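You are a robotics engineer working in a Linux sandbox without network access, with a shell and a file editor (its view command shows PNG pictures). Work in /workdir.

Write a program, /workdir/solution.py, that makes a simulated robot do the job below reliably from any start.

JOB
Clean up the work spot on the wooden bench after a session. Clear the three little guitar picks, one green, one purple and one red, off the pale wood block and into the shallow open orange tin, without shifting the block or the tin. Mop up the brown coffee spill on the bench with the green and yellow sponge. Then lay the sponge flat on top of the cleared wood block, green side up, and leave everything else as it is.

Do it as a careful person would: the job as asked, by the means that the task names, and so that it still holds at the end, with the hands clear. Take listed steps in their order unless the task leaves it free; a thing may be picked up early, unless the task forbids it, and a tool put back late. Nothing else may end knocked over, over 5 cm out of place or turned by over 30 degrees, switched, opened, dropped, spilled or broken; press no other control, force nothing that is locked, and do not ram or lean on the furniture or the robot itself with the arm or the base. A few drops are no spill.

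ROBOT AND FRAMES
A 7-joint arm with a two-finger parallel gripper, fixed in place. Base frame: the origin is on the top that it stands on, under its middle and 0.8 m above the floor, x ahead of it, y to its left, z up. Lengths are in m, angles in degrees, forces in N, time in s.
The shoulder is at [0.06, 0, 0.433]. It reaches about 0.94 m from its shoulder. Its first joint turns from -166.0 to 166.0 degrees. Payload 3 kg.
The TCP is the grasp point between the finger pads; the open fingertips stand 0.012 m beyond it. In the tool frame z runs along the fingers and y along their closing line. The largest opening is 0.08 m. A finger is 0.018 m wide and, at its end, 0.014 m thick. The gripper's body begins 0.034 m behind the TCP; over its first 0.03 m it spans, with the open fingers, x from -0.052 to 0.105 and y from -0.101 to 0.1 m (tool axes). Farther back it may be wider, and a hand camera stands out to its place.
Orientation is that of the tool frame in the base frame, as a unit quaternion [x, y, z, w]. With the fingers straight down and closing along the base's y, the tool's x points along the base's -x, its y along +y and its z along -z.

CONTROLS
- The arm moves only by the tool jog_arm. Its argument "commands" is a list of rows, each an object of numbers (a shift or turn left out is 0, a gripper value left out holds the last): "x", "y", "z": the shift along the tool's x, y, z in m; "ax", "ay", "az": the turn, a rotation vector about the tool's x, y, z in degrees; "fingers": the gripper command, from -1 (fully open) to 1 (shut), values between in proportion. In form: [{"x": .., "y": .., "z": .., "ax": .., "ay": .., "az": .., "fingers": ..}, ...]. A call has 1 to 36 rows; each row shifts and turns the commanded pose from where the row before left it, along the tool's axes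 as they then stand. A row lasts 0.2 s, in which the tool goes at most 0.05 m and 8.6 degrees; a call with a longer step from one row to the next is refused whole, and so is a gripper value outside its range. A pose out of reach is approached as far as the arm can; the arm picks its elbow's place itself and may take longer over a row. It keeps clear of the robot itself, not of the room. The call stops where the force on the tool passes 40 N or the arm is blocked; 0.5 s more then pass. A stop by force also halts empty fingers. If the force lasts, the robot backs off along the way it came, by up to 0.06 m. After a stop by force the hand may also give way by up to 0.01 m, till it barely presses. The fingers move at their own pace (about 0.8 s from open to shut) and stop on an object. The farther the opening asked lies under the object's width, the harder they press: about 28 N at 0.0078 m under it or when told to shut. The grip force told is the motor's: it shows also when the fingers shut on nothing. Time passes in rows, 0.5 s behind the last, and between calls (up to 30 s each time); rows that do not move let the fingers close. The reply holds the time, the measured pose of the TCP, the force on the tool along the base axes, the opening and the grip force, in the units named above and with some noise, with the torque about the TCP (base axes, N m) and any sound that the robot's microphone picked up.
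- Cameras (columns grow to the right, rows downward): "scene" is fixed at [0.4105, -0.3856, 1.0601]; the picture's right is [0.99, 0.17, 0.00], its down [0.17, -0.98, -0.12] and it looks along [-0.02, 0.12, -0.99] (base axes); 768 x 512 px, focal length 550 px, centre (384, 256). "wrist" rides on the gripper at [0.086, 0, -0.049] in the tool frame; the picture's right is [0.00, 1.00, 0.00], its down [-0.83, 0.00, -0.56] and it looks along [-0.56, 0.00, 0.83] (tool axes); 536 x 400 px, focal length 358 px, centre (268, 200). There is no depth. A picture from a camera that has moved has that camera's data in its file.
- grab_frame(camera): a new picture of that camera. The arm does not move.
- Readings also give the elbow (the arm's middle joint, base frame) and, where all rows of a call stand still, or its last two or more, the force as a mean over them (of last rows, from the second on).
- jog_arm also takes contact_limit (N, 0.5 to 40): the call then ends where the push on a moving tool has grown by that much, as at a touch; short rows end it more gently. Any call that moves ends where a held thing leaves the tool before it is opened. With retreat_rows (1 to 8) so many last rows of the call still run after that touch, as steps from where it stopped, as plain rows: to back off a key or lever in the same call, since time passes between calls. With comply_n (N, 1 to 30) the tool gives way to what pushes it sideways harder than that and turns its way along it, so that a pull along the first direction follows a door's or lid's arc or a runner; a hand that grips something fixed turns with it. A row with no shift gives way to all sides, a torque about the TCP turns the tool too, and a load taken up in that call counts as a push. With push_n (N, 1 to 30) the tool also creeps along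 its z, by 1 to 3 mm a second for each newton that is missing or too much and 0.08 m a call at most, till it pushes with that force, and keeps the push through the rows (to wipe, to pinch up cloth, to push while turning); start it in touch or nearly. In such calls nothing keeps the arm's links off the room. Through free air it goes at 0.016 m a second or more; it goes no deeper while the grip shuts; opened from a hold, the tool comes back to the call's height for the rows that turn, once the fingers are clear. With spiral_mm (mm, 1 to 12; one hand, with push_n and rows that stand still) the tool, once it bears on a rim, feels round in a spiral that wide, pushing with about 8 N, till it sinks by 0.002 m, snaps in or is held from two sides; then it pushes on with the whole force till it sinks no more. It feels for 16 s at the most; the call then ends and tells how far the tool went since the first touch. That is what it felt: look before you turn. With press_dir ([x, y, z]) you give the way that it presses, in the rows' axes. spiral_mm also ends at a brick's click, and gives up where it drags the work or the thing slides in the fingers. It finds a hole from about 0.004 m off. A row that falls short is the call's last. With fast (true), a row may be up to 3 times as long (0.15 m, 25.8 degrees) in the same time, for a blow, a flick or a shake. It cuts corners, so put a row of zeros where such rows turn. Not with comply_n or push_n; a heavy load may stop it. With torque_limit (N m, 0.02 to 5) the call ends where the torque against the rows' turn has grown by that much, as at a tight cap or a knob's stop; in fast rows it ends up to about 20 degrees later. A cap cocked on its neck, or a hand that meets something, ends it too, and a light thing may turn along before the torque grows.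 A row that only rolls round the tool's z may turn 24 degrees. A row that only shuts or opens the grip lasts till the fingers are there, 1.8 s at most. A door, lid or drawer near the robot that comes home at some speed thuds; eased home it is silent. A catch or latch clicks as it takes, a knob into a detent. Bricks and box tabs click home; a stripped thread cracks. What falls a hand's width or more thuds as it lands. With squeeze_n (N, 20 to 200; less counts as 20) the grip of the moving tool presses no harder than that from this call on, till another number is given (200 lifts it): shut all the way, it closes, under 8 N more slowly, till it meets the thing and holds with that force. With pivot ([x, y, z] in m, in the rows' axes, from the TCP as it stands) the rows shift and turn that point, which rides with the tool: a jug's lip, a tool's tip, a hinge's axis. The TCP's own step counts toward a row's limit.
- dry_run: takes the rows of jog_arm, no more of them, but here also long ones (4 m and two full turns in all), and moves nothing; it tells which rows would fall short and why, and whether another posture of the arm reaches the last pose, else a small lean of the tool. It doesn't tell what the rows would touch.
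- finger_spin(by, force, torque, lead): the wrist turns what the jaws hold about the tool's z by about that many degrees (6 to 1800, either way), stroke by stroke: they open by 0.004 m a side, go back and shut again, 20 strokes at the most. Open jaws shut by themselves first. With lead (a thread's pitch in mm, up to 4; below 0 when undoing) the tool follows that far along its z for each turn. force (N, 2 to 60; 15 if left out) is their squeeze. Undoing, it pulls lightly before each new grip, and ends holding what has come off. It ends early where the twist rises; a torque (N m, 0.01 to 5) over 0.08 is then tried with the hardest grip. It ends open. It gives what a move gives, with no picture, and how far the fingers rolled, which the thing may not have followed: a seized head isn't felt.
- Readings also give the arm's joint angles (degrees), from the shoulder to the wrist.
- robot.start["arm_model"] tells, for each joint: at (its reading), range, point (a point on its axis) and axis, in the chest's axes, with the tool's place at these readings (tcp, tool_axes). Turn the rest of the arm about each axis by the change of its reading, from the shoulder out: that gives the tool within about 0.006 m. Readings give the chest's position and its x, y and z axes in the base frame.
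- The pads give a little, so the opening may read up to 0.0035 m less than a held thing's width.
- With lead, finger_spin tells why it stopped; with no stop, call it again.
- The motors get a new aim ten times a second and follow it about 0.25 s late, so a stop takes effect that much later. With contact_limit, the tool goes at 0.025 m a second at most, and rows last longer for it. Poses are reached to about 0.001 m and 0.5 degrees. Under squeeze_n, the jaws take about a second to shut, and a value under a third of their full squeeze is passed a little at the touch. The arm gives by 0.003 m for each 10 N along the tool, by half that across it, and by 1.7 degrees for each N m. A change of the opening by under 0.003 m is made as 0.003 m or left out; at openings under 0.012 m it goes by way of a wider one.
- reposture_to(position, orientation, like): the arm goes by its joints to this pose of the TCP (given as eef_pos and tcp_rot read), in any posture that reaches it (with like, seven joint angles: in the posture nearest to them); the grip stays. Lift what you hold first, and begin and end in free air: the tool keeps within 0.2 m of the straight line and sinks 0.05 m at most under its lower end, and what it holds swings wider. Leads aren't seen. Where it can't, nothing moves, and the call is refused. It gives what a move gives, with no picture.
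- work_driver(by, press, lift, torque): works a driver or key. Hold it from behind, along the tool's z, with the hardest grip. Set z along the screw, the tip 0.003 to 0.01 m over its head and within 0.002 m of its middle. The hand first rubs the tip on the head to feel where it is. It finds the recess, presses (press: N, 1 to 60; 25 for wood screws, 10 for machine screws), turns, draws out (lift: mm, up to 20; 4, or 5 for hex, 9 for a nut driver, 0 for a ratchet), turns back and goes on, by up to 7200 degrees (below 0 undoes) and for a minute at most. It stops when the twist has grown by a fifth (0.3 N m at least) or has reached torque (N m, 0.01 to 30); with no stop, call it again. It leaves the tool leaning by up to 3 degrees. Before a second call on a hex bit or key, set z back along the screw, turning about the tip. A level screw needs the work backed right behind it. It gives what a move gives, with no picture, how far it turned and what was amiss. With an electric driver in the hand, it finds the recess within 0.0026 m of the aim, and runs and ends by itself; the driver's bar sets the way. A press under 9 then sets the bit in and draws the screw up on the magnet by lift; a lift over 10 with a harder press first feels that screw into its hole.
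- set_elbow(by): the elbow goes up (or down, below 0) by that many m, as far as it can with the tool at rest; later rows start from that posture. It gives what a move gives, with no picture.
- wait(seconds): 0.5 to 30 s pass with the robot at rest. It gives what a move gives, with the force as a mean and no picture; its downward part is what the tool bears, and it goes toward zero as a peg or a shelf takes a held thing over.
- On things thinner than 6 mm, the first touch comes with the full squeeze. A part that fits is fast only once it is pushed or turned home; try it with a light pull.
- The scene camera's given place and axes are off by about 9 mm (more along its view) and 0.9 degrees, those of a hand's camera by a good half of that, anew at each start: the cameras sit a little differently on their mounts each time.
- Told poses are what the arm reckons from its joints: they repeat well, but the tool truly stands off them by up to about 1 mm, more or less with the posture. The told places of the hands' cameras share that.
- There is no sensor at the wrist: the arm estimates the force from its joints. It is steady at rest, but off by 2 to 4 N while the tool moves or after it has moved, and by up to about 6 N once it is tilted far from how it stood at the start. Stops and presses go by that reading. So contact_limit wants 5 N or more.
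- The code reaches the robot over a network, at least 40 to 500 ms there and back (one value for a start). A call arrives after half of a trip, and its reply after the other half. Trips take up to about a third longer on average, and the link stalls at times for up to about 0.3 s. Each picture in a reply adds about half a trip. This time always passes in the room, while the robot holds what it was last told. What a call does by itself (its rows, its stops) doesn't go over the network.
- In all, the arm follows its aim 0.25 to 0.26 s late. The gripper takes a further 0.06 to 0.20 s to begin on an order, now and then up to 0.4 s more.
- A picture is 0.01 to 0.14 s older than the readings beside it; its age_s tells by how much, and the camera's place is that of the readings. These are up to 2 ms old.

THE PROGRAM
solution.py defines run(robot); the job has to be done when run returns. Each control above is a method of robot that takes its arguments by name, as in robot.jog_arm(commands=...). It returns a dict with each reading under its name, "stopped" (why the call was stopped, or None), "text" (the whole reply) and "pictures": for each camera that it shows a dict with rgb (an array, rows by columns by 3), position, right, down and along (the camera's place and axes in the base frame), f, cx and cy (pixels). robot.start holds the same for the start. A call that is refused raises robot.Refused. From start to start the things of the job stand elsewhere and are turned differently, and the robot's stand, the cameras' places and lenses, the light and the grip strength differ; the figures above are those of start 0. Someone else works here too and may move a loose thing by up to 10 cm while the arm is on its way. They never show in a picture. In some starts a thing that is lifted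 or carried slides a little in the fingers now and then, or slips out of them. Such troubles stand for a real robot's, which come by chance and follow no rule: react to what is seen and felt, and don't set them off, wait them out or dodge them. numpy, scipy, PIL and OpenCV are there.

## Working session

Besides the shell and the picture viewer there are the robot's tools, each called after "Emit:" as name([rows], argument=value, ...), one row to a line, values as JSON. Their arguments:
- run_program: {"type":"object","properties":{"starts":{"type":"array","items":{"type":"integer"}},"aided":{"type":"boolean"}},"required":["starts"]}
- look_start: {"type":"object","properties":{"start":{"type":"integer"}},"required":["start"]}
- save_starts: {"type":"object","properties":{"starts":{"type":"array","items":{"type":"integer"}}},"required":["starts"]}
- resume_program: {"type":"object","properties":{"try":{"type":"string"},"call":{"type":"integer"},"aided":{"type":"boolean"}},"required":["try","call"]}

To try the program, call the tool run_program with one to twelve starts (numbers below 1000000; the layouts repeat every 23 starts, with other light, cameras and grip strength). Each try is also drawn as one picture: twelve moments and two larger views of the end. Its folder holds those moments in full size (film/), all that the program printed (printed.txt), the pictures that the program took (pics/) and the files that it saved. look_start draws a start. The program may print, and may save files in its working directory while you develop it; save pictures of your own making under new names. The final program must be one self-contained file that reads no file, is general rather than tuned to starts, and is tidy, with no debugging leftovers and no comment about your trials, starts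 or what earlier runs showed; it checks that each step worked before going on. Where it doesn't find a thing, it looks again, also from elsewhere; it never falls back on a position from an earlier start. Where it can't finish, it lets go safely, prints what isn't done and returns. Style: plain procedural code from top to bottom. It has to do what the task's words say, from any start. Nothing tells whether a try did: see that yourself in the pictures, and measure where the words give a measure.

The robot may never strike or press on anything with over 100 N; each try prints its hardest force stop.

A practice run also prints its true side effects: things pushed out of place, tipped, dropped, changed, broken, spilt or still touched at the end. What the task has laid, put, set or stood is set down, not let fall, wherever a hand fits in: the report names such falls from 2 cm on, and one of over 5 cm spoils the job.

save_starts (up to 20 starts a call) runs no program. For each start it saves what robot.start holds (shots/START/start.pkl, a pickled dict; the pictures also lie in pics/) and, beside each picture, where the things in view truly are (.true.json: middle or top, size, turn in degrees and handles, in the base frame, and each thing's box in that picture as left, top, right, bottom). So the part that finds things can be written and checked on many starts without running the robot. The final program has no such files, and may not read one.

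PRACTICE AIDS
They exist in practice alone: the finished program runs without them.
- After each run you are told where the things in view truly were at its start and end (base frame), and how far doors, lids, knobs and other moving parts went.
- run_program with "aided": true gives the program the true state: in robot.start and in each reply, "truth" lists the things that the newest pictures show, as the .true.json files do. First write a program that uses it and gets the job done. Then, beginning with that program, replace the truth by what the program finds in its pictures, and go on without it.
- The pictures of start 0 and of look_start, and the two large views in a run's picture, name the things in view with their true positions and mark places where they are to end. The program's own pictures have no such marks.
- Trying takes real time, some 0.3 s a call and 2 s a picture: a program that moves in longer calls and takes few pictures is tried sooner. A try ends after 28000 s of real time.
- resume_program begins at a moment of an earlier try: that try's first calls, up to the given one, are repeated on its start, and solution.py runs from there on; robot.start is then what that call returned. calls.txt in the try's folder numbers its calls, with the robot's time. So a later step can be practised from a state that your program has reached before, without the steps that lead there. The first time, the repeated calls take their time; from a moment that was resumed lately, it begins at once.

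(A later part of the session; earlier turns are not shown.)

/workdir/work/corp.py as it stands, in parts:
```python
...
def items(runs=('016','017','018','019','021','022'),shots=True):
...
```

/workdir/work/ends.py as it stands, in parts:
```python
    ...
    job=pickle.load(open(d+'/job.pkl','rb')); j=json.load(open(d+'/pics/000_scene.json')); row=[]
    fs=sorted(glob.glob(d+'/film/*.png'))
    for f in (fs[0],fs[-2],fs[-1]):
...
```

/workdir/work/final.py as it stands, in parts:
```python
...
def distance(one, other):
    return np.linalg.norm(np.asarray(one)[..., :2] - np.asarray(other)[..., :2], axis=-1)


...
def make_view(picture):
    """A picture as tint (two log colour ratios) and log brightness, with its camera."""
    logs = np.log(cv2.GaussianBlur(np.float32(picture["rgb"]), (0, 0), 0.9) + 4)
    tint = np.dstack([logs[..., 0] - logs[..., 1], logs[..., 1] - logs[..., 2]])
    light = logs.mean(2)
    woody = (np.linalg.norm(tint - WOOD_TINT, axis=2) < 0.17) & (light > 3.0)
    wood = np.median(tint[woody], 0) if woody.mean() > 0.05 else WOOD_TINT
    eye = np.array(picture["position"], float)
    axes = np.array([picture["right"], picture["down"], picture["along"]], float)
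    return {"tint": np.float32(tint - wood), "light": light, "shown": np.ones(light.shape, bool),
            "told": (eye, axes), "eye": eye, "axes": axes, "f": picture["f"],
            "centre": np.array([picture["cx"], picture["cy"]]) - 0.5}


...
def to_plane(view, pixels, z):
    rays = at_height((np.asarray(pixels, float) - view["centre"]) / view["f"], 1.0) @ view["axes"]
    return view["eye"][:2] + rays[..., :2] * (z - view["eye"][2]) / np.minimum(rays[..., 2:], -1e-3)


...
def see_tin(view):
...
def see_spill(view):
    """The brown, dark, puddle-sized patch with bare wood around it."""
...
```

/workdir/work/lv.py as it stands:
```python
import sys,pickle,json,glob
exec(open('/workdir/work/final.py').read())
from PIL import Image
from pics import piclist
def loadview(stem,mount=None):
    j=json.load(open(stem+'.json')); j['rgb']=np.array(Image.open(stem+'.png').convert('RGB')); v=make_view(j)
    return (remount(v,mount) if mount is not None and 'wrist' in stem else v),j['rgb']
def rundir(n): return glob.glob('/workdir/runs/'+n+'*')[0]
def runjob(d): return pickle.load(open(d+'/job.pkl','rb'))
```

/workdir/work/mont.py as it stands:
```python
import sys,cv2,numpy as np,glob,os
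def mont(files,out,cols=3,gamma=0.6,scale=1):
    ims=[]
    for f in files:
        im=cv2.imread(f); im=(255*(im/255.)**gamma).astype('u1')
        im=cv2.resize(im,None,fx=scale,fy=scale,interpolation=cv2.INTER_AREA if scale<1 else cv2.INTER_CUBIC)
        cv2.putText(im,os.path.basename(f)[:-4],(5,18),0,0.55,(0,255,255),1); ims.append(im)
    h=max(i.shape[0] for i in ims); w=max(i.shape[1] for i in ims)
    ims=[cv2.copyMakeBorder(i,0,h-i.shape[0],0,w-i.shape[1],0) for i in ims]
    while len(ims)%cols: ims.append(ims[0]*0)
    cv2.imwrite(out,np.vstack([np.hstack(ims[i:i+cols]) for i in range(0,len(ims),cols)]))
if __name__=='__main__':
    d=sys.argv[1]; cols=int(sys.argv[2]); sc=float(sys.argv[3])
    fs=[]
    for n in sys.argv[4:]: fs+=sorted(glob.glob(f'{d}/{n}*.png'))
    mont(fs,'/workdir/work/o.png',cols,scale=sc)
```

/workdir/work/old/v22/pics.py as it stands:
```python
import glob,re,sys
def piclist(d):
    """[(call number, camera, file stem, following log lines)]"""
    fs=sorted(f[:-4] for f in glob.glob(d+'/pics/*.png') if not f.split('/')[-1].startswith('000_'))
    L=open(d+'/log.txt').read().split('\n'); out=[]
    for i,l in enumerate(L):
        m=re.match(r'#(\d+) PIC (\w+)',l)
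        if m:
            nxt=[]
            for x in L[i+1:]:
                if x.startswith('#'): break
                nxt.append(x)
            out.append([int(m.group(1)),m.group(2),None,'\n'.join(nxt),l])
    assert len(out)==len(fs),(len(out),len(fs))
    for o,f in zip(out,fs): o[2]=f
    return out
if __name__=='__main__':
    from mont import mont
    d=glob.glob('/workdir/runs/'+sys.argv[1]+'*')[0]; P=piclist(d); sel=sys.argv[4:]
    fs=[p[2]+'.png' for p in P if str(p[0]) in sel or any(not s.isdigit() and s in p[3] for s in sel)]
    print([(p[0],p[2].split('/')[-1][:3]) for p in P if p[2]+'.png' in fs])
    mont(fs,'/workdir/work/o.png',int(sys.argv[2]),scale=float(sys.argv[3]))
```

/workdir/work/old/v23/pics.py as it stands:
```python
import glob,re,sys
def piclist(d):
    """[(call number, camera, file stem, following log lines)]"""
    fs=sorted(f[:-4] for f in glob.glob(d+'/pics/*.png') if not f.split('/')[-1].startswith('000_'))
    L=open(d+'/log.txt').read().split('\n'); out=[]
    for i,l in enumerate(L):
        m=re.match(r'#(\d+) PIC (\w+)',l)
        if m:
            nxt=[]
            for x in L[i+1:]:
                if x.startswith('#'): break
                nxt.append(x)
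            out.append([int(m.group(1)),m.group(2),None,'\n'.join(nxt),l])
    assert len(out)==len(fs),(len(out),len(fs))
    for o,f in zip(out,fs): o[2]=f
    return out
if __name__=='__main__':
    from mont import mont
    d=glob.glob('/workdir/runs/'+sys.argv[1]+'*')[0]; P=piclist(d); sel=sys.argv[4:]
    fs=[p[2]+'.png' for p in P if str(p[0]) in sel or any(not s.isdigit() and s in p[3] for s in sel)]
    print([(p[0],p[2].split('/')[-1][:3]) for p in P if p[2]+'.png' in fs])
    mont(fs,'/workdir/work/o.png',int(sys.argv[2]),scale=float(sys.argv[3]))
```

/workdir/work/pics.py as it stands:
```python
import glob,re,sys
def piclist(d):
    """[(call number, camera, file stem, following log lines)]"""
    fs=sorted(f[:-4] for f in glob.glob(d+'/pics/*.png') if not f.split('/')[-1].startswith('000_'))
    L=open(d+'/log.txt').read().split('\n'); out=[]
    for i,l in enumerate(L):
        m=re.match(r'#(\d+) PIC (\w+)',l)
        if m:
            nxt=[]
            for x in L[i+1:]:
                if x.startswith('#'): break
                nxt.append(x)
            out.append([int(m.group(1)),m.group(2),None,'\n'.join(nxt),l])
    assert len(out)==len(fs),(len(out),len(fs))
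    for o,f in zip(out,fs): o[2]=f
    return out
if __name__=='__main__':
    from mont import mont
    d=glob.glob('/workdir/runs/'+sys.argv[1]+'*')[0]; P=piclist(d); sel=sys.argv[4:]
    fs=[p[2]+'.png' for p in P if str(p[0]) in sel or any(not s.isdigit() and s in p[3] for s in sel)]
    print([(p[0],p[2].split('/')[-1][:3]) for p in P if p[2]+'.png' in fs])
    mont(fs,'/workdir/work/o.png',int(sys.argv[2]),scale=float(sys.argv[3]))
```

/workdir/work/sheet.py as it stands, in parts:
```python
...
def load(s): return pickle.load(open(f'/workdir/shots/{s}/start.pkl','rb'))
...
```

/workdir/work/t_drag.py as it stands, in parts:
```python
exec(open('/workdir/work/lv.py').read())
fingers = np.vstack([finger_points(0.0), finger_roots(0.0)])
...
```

View /workdir/work/o.png

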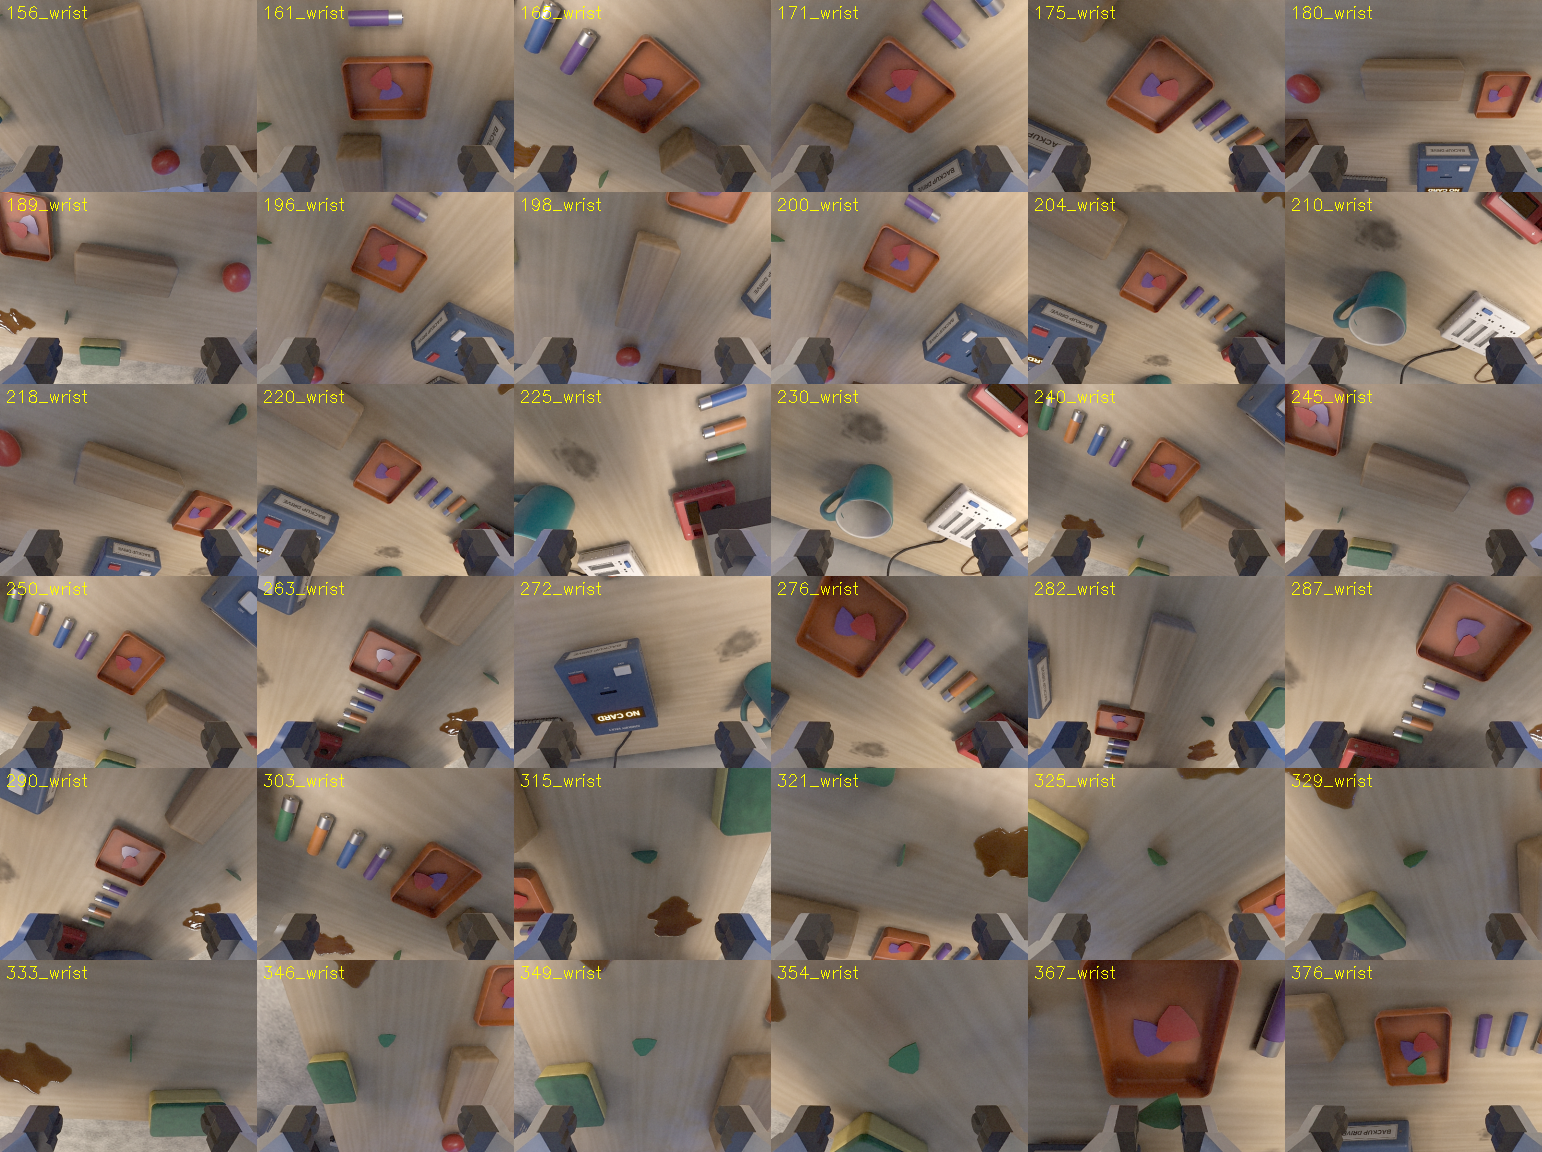

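```bash
cd /workdir/work; cat > verify.py <<'E'
"""Montage per try: last wrist view of the tin, the spill's place before/after, last wrist view."""
import sys
sys.path.insert(0,'/workdir/work')
exec(open('/workdir/work/lv.py').read())
def tile(rgb,label,size=(268,200)):
    im=cv2.resize((255*(rgb[...,::-1]/255.)**0.7).astype('u1'),size,interpolation=cv2.INTER_AREA)
    cv2.putText(im,label,(4,14),0,0.45,(0,255,255),1); return im
def crop(view,rgb,xy,z,half):
    span=np.linspace(-half,half,200)
    pts=np.array([[xy[0]-a,xy[1]-b,z] for a in span for b in span])
    rel=pts-view['position']; d=rel@view['along']
    u=view['f']*(rel@view['right'])/d+view['cx']; v=view['f']*(rel@view['down'])/d+view['cy']
    return cv2.remap(rgb,u.reshape(200,200).astype('f4'),v.reshape(200,200).astype('f4'),cv2.INTER_LINEAR)
def raw(stem):
    j=json.load(open(stem+'.json')); return {k:(np.array(v) if isinstance(v,list) else v) for k,v in j.items()}
rows=[]
for d in sys.argv[2:]:
    stems=[f[:-4] for f in sorted(glob.glob(d+'/pics/*_wrist.png'))]
    tin=spill=None
    for s in stems[::-1]:
        v,rgb=loadview(s)
        t=see_tin(v)
        if t is not None and distance(to_plane(v,v['centre'],0.0),t['xy'])<0.05:
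            tin=tile(crop(raw(s),rgb,t['xy'],0.004,0.065),d[-3:]+' tin '+s[-9:-6],(200,200)); break
    for i in range(len(stems)-1,-1,-1):
        v,rgb=loadview(stems[i]); p=see_spill(v)
        if p is not None and distance(to_plane(v,v['centre'],0.0),p['xy'])<0.04 and i<len(stems)-4:
            spill=(i,p); break
    i,p=spill
    before=tile(crop(raw(stems[i]),loadview(stems[i])[1],p['xy'],0,0.08),'spill '+stems[i][-9:-6],(200,200))
    after=[]
    for s in stems[i+1:]:
        v,rgb=loadview(s)
        if distance(to_plane(v,v['centre'],0.0),p['xy'])<0.13: after.append((s,rgb))
    s,rgb=after[-1]
    aft=tile(crop(raw(s),rgb,p['xy'],0,0.08),'after '+s[-9:-6],(200,200))
    film=sorted(glob.glob(d+'/film/*.png'))
    fr=[tile(np.array(Image.open(f).convert('RGB')),f.split('/')[-1][:-4],(300,200)) for f in (film[0],film[-2],film[-1])]
    rows.append(np.hstack([tin,before,aft,tile(loadview(stems[-1])[1],'last '+stems[-1][-9:-6])]+fr))
cv2.imwrite(sys.argv[1],np.vstack(rows))
E
python3 verify.py v1.png ../runs/048_start30[0-5] & python3 verify.py v2.png ../runs/048_start30[6-9] ../runs/048_start31[01]; wait
```

```text
Traceback (most recent call last):
  File "/workdir/work/verify.py", line 29, in <module>
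    i,p=spill
    ^^^
TypeError: cannot unpack non-iterable NoneType object
```

```bash
cd /workdir/work; ls -la v1.png v2.png; grep -n "def see_spill" -A48 p2_see.py; grep -n "^def find(" -A32 p3_move.py p4_job.py
```

```text
-rw-r--r-- 1 agent agent 2809929 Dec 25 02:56 v2.png
247:def see_spill(view):
248-    """The brown, dark, puddle-sized patch with bare wood around it."""
249-    red, yellow = view["tint"].transpose(2, 0, 1)
250-    brown = (red > 0.08) & (yellow > 0.1) & (red + yellow > 0.33)
251-    brown &= (yellow > red - 0.15) | (view["light"] < 2.9)
252-    bare, tin = bare_wood(view), see_tin(view)
253-    best, best_score = None, 0.0
254-    for patch in patches(view, brown, 0.0, 0.001, gap=9):
255-        redness, yellowness = patch["tint"]
256-        coffee = 0.24 < redness < 0.62 and yellowness >= max(redness - 0.26, 0.66 - redness)
257-        in_tin = tin is not None and outside(tin, TIN, patch["xy"]) < 0
258-        if not coffee or in_tin or patch["length"] > 0.13:
259-            continue
260-        ring = ring_around(view, patch["outline"], 0.016, 0.0)
261-        if len(ring) < 20:
262-            continue
263-        around = np.mean(sample(view, bare, ring))
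264-        darker = (np.median(sample(view, view["light"], ring))
265-                  - np.median(sample(view, view["light"], at_height(patch["outline"], 0.0))))
266-        if around > 0.55 and darker > 0.2 and around * patch["area"] > best_score:
267-            hull = cv2.convexHull(np.float32(patch["outline"]))[:, 0].astype(float)
268-            best, best_score = dict(patch, outline=hull, z=0.0), around * patch["area"]
269-    return best
270-
271-
272-def see_clean(view, spill, places):
273-    """For each place in the spill: whether it shows as no browner than the wood around it."""
274-    span = np.arange(-spill["length"], spill["length"], 0.002)
275-    ring, points = at_height(spill["xy"] + grid(span, span), 0.0), at_height(places, 0.0)
276-    apart = outside_outline(spill["outline"], ring)
277-    ring = ring[sample(view, view["shown"], ring) & (apart > 0.008) & (apart < 0.03)]
278-    image = cv2.GaussianBlur(np.dstack([view["tint"], view["light"]]), (0, 0), 2)
279-    wood = sample(view, image, ring)
280-    wood = wood[np.linalg.norm(wood[:, :2], axis=1) < 0.25]
281-    if len(wood) < 50:
282-        return np.zeros(len(places), bool)
283-    red, yellow, light = sample(view, image, points).T
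284-    browner = red + yellow > np.percentile(wood[:, :2].sum(1), 85) + 0.12
285-    return sample(view, view["shown"], points) & ~(browner & (light < np.median(wood[:, 2])))
286-
287-
288-def even_regions(view, limit):
289-    """Labels of the areas of even tint, each grown up to the steepest change around it."""
290-    tint = cv2.GaussianBlur(view["tint"], (0, 0), 0.9)
291-    labels, _ = ndimage.label(ndimage.binary_opening(steepness(tint) < limit, np.ones((2, 2))))
292-    _, nearest = ndimage.distance_transform_edt(labels == 0, return_indices=True)
293-    grown, numbers = labels[tuple(nearest)], np.arange(labels.max() + 1)
294-    means = np.stack([ndimage.mean(tint[..., part], labels, numbers) for part in (0, 1)], 1)
295-    for _ in range(3):
p3_move.py:436:def find(job, name, see):
p3_move.py-437-    """Find a thing anew: where it was last seen, else by searching the bench."""
p3_move.py-438-    last = job[name]
p3_move.py-439-    found = look_closely(job, see, last) if last is not None else None
p3_move.py-440-    if found is None:
p3_move.py-441-        for view in far_views(job, last["xy"] if last is not None else None):
p3_move.py-442-            glimpse = see(view)
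p3_move.py-443-            found = look_closely(job, see, dict(glimpse, z=0.0)) if glimpse is not None else None
p3_move.py-444-            if found is not None:
p3_move.py-445-                break
p3_move.py-446-        else:
p3_move.py-447-            raise Unfinished(f"the {name} wasn't found")
p3_move.py-448-    job[name] = found
p3_move.py-449-    return foundls: cannot access 'v1.png': No such file or directory
```

```bash
cd /workdir/work; python3 - <<'E'
s=open('verify.py').read()
s=s.replace("p['xy'])<0.04 and i<len(stems)-4","p['xy'])<0.04 and i<len(stems)-4").replace("""    i,p=spill
""","""    if spill is None:
        print(d,'no centred spill view')
        for i in range(len(stems)-1,-1,-1):
            v,rgb=loadview(stems[i]); p=see_spill(v)
            if p is not None: spill=(i,p); print(stems[i],p['xy'],to_plane(v,v['centre'],0.0)); break
    i,p=spill
""")
open('verify.py','w').write(s)
E
python3 verify.py v1.png ../runs/048_start30[0-5]
```

```text
../runs/048_start300 no centred spill view
../runs/048_start300/pics/176_wrist [ 0.29982196 -0.05121347] [ 0.35352958 -0.08592113]
../runs/048_start303 no centred spill view
../runs/048_start303/pics/192_wrist [ 0.29777444 -0.05268243] [ 0.35177219 -0.05269046]
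../runs/048_start305 no centred spill view
../runs/048_start305/pics/384_wrist [ 0.29528421 -0.05386599] [ 0.34965182 -0.05742625]
```

View /workdir/work/v2.png

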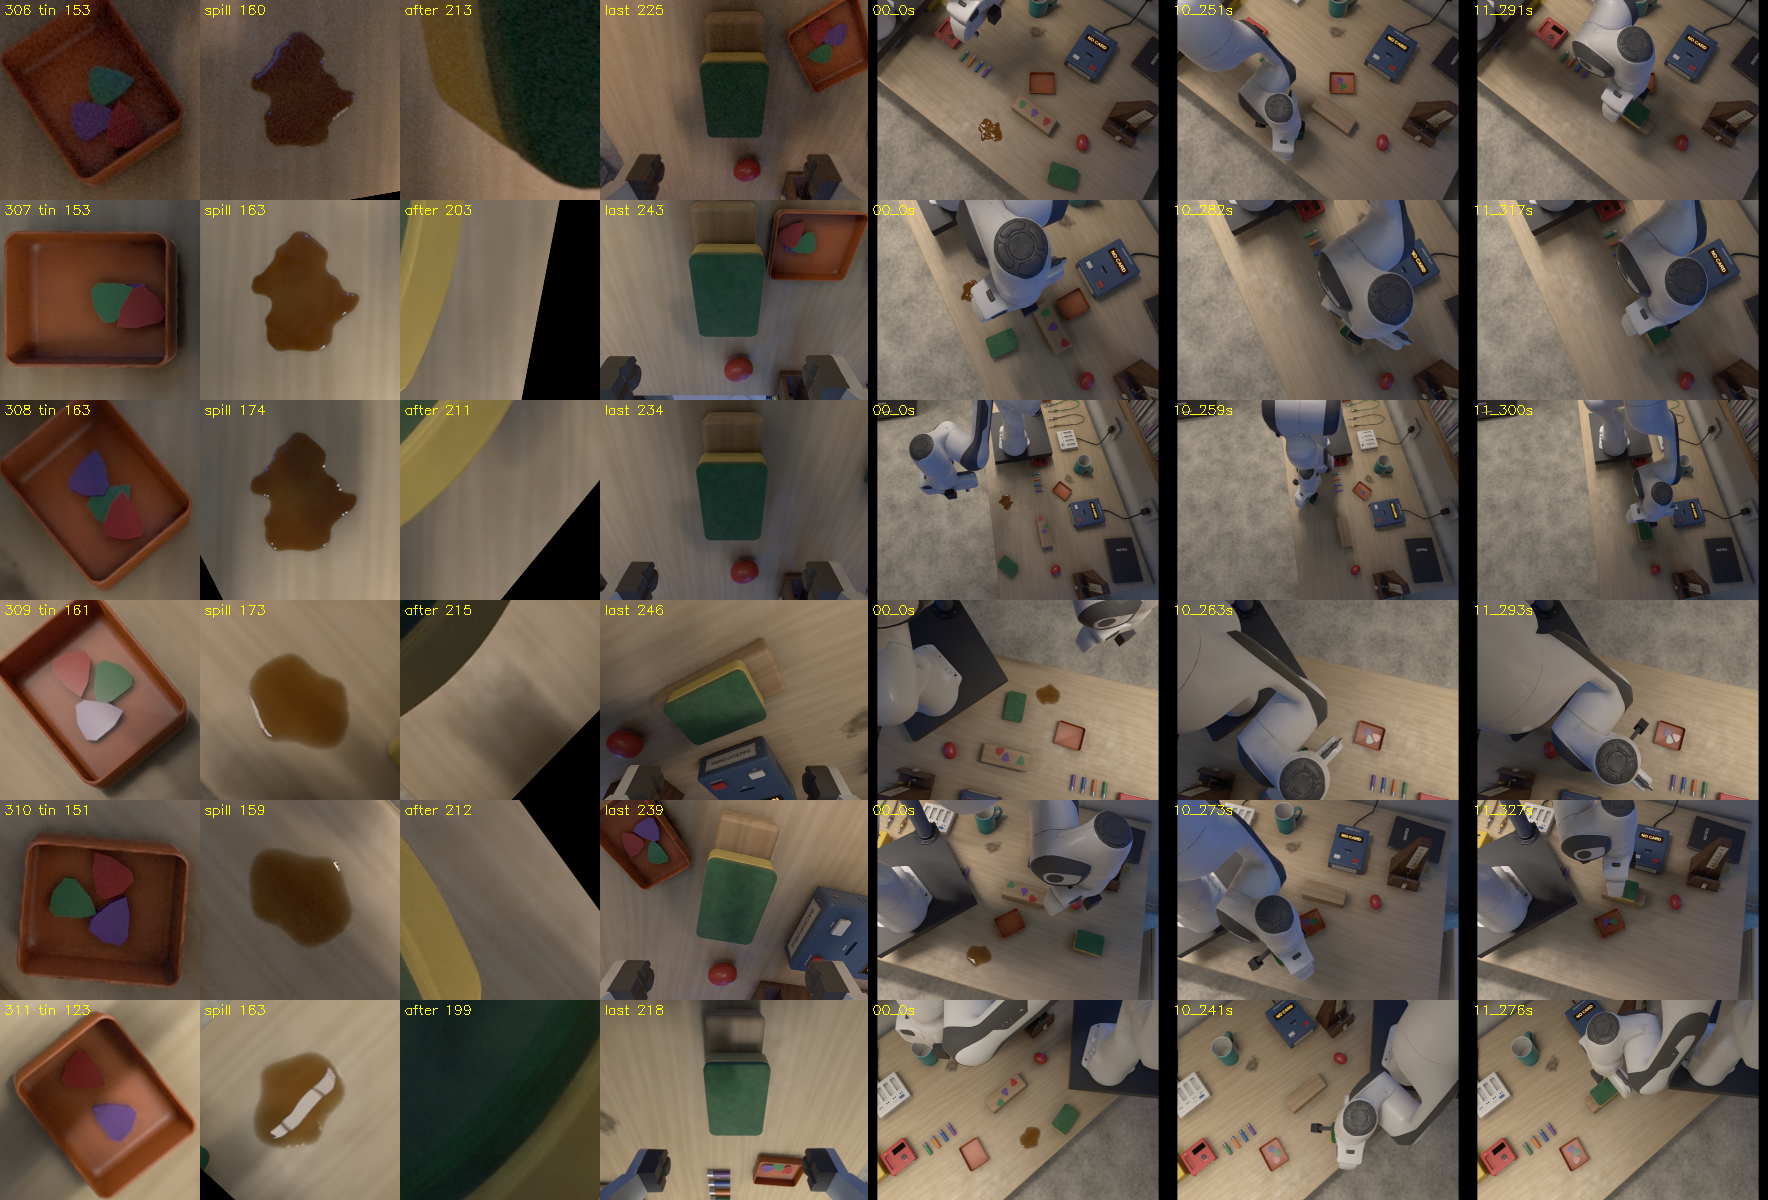

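View /workdir/work/v1.png

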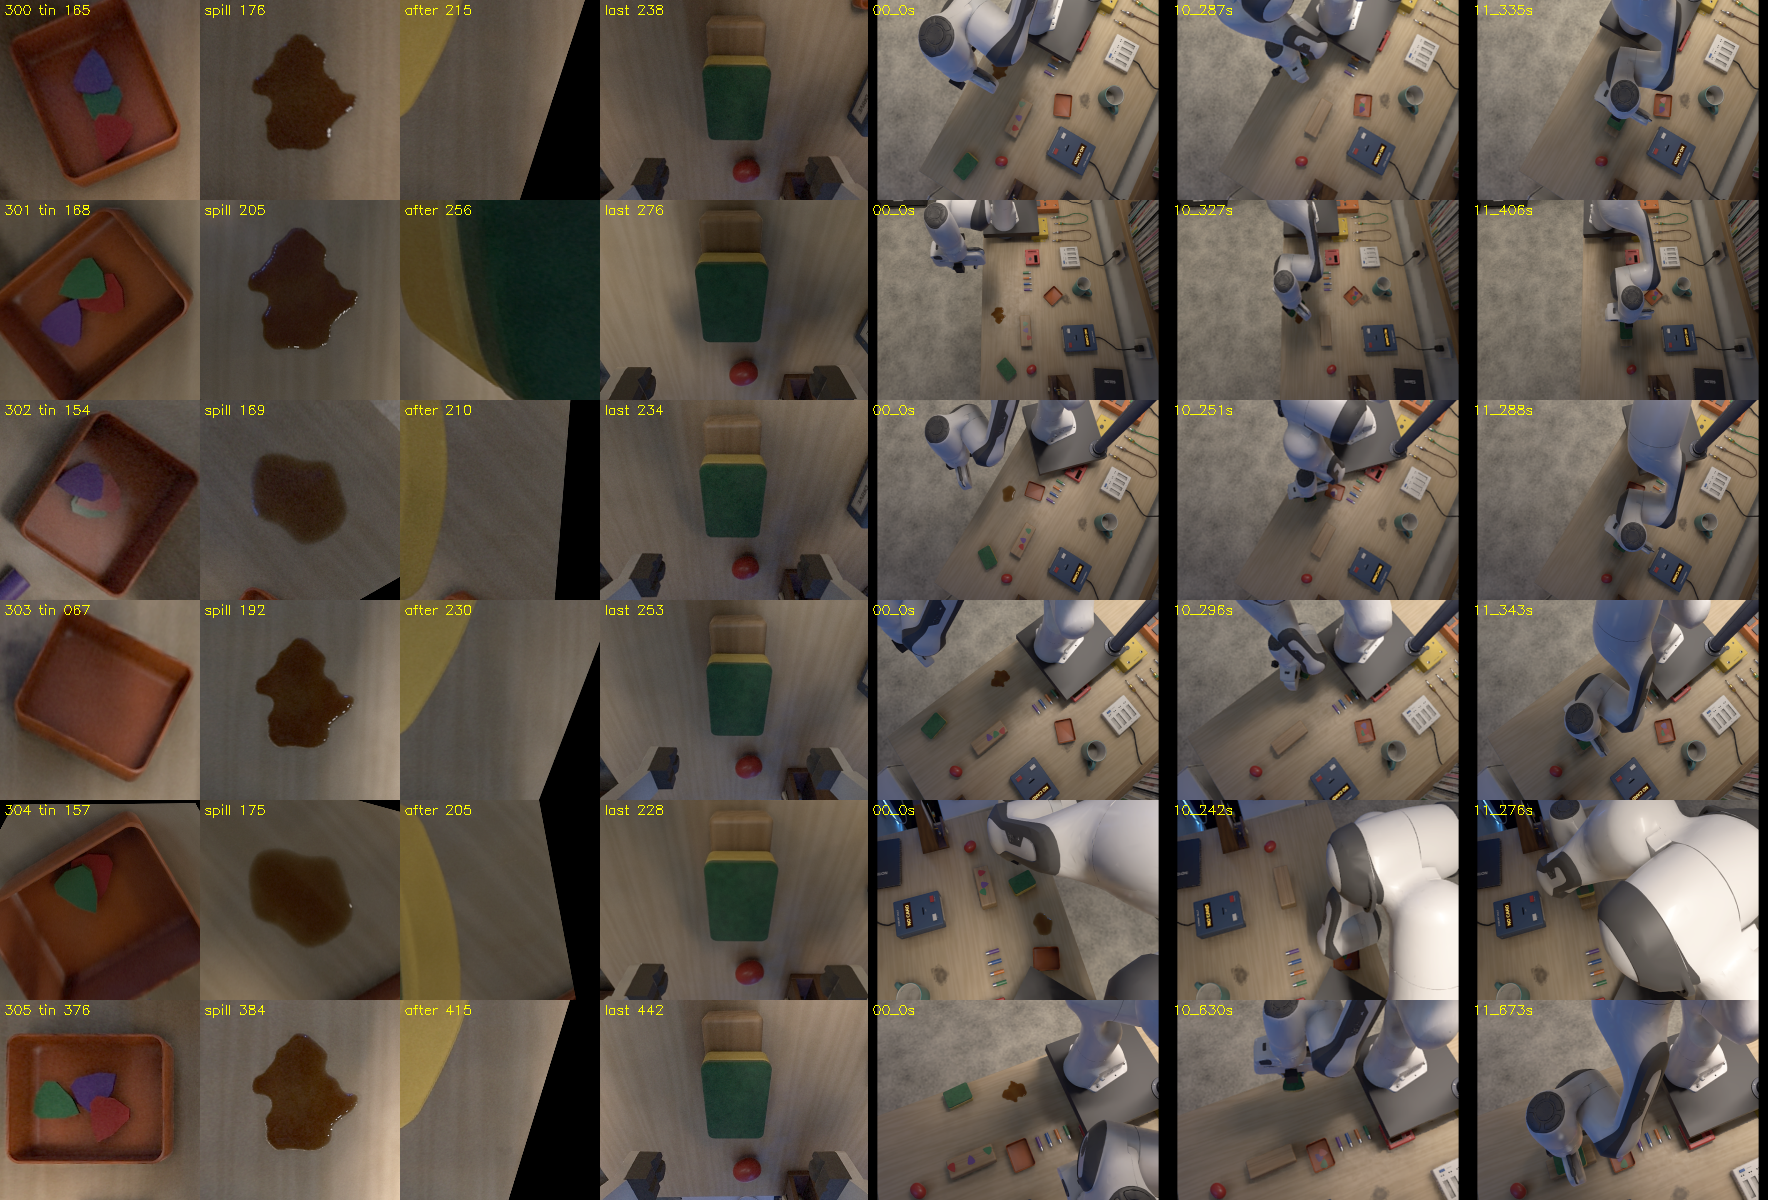

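```bash
cd /workdir/work; ls ../runs/048_start304/pics | grep png | tr '\n' ' '; echo; ls ../runs/048_start303/pics | grep png | tr '\n' ' '; python3 - <<'E'
import sys; sys.path.insert(0,'/workdir/work')
from mont import mont
import glob
fs=[f for f in sorted(glob.glob('/workdir/runs/048_start304/pics/*wrist.png')) if 85<int(f.split('/')[-1][:3])<180]
fs+=[f for f in sorted(glob.glob('/workdir/runs/048_start303/pics/*wrist.png')) if 165<int(f.split('/')[-1][:3])<190]
mont(fs,'/workdir/work/o.png',5,scale=0.6)
E
```

```text
000_scene.png 000_wrist.png 008_wrist.png 016_wrist.png 023_wrist.png 030_wrist.png 031_scene.png 040_wrist.png 054_wrist.png 059_wrist.png 064_wrist.png 070_wrist.png 074_wrist.png 078_wrist.png 098_wrist.png 108_wrist.png 112_wrist.png 116_wrist.png 128_wrist.png 137_wrist.png 141_wrist.png 146_wrist.png 157_wrist.png 166_wrist.png 171_wrist.png 175_wrist.png 179_wrist.png 182_wrist.png 203_wrist.png 205_wrist.png 209_wrist.png 217_wrist.png 228_wrist.png 
000_scene.png 000_wrist.png 009_wrist.png 017_wrist.png 024_wrist.png 032_wrist.png 033_scene.png 039_wrist.png 045_wrist.png 052_wrist.png 060_wrist.png 067_wrist.png 074_wrist.png 080_wrist.png 097_wrist.png 106_wrist.png 113_wrist.png 117_wrist.png 134_wrist.png 143_wrist.png 150_wrist.png 158_wrist.png 172_wrist.png 181_wrist.png 187_wrist.png 192_wrist.png 195_wrist.png 201_wrist.png 225_wrist.png 227_wrist.png 230_wrist.png 235_wrist.png 242_wrist.png 253_wrist.png 
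```

View /workdir/work/o.png

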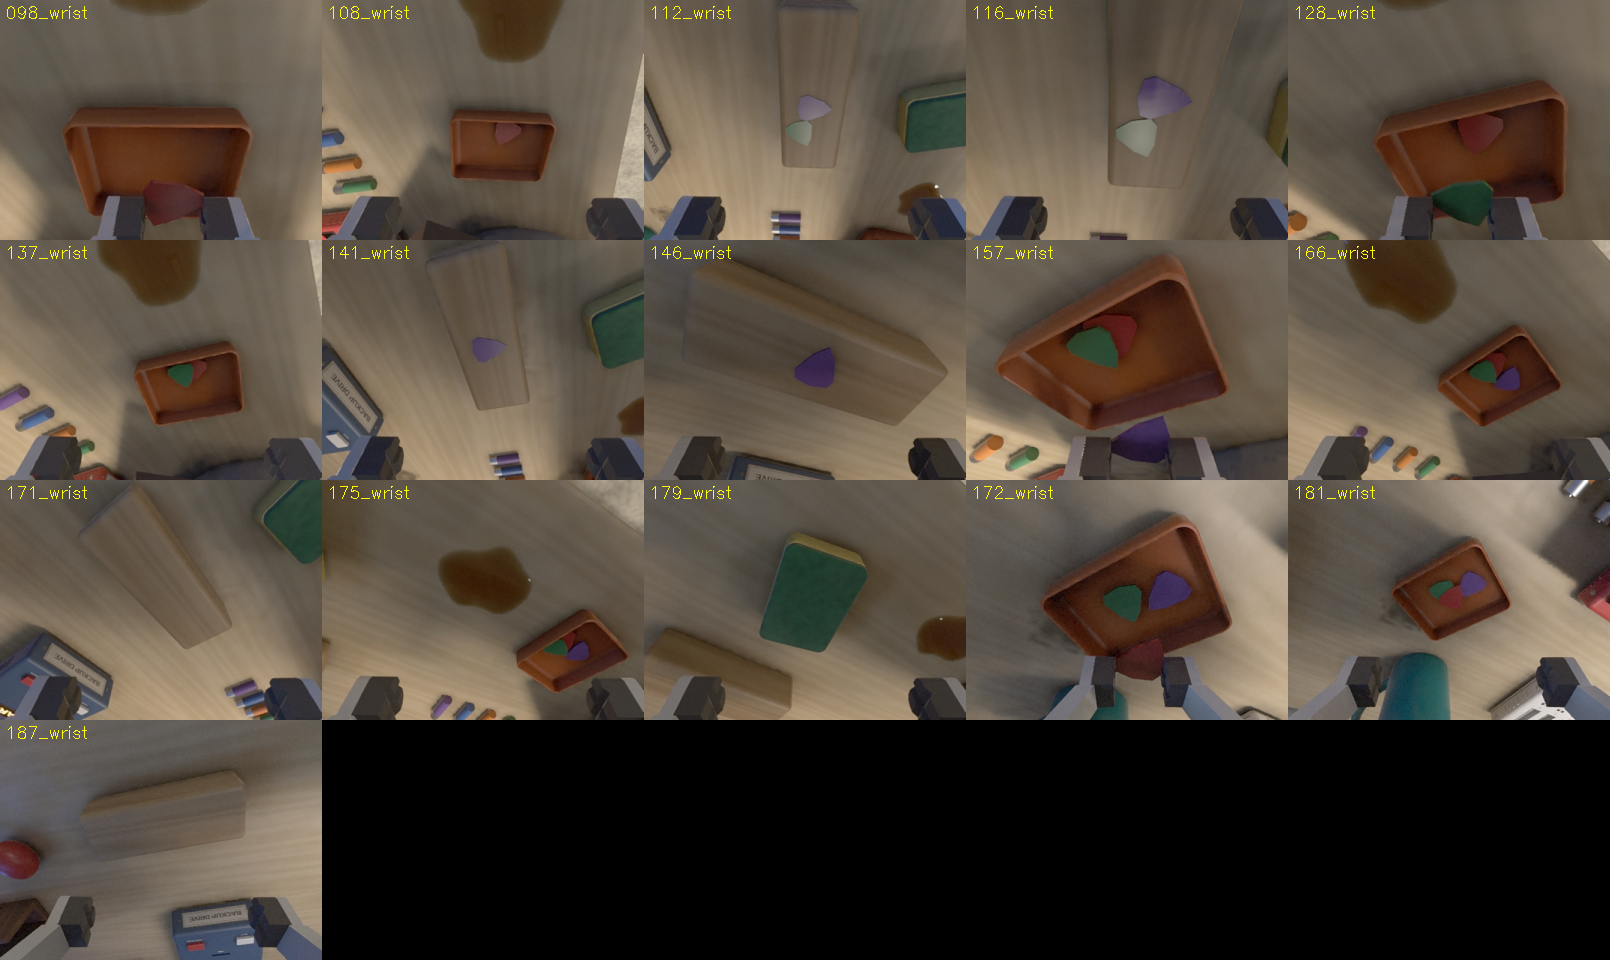

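```bash
cd /workdir; cmp solution.py runs/048_start305/solution.py && echo same
```

```text
same
```

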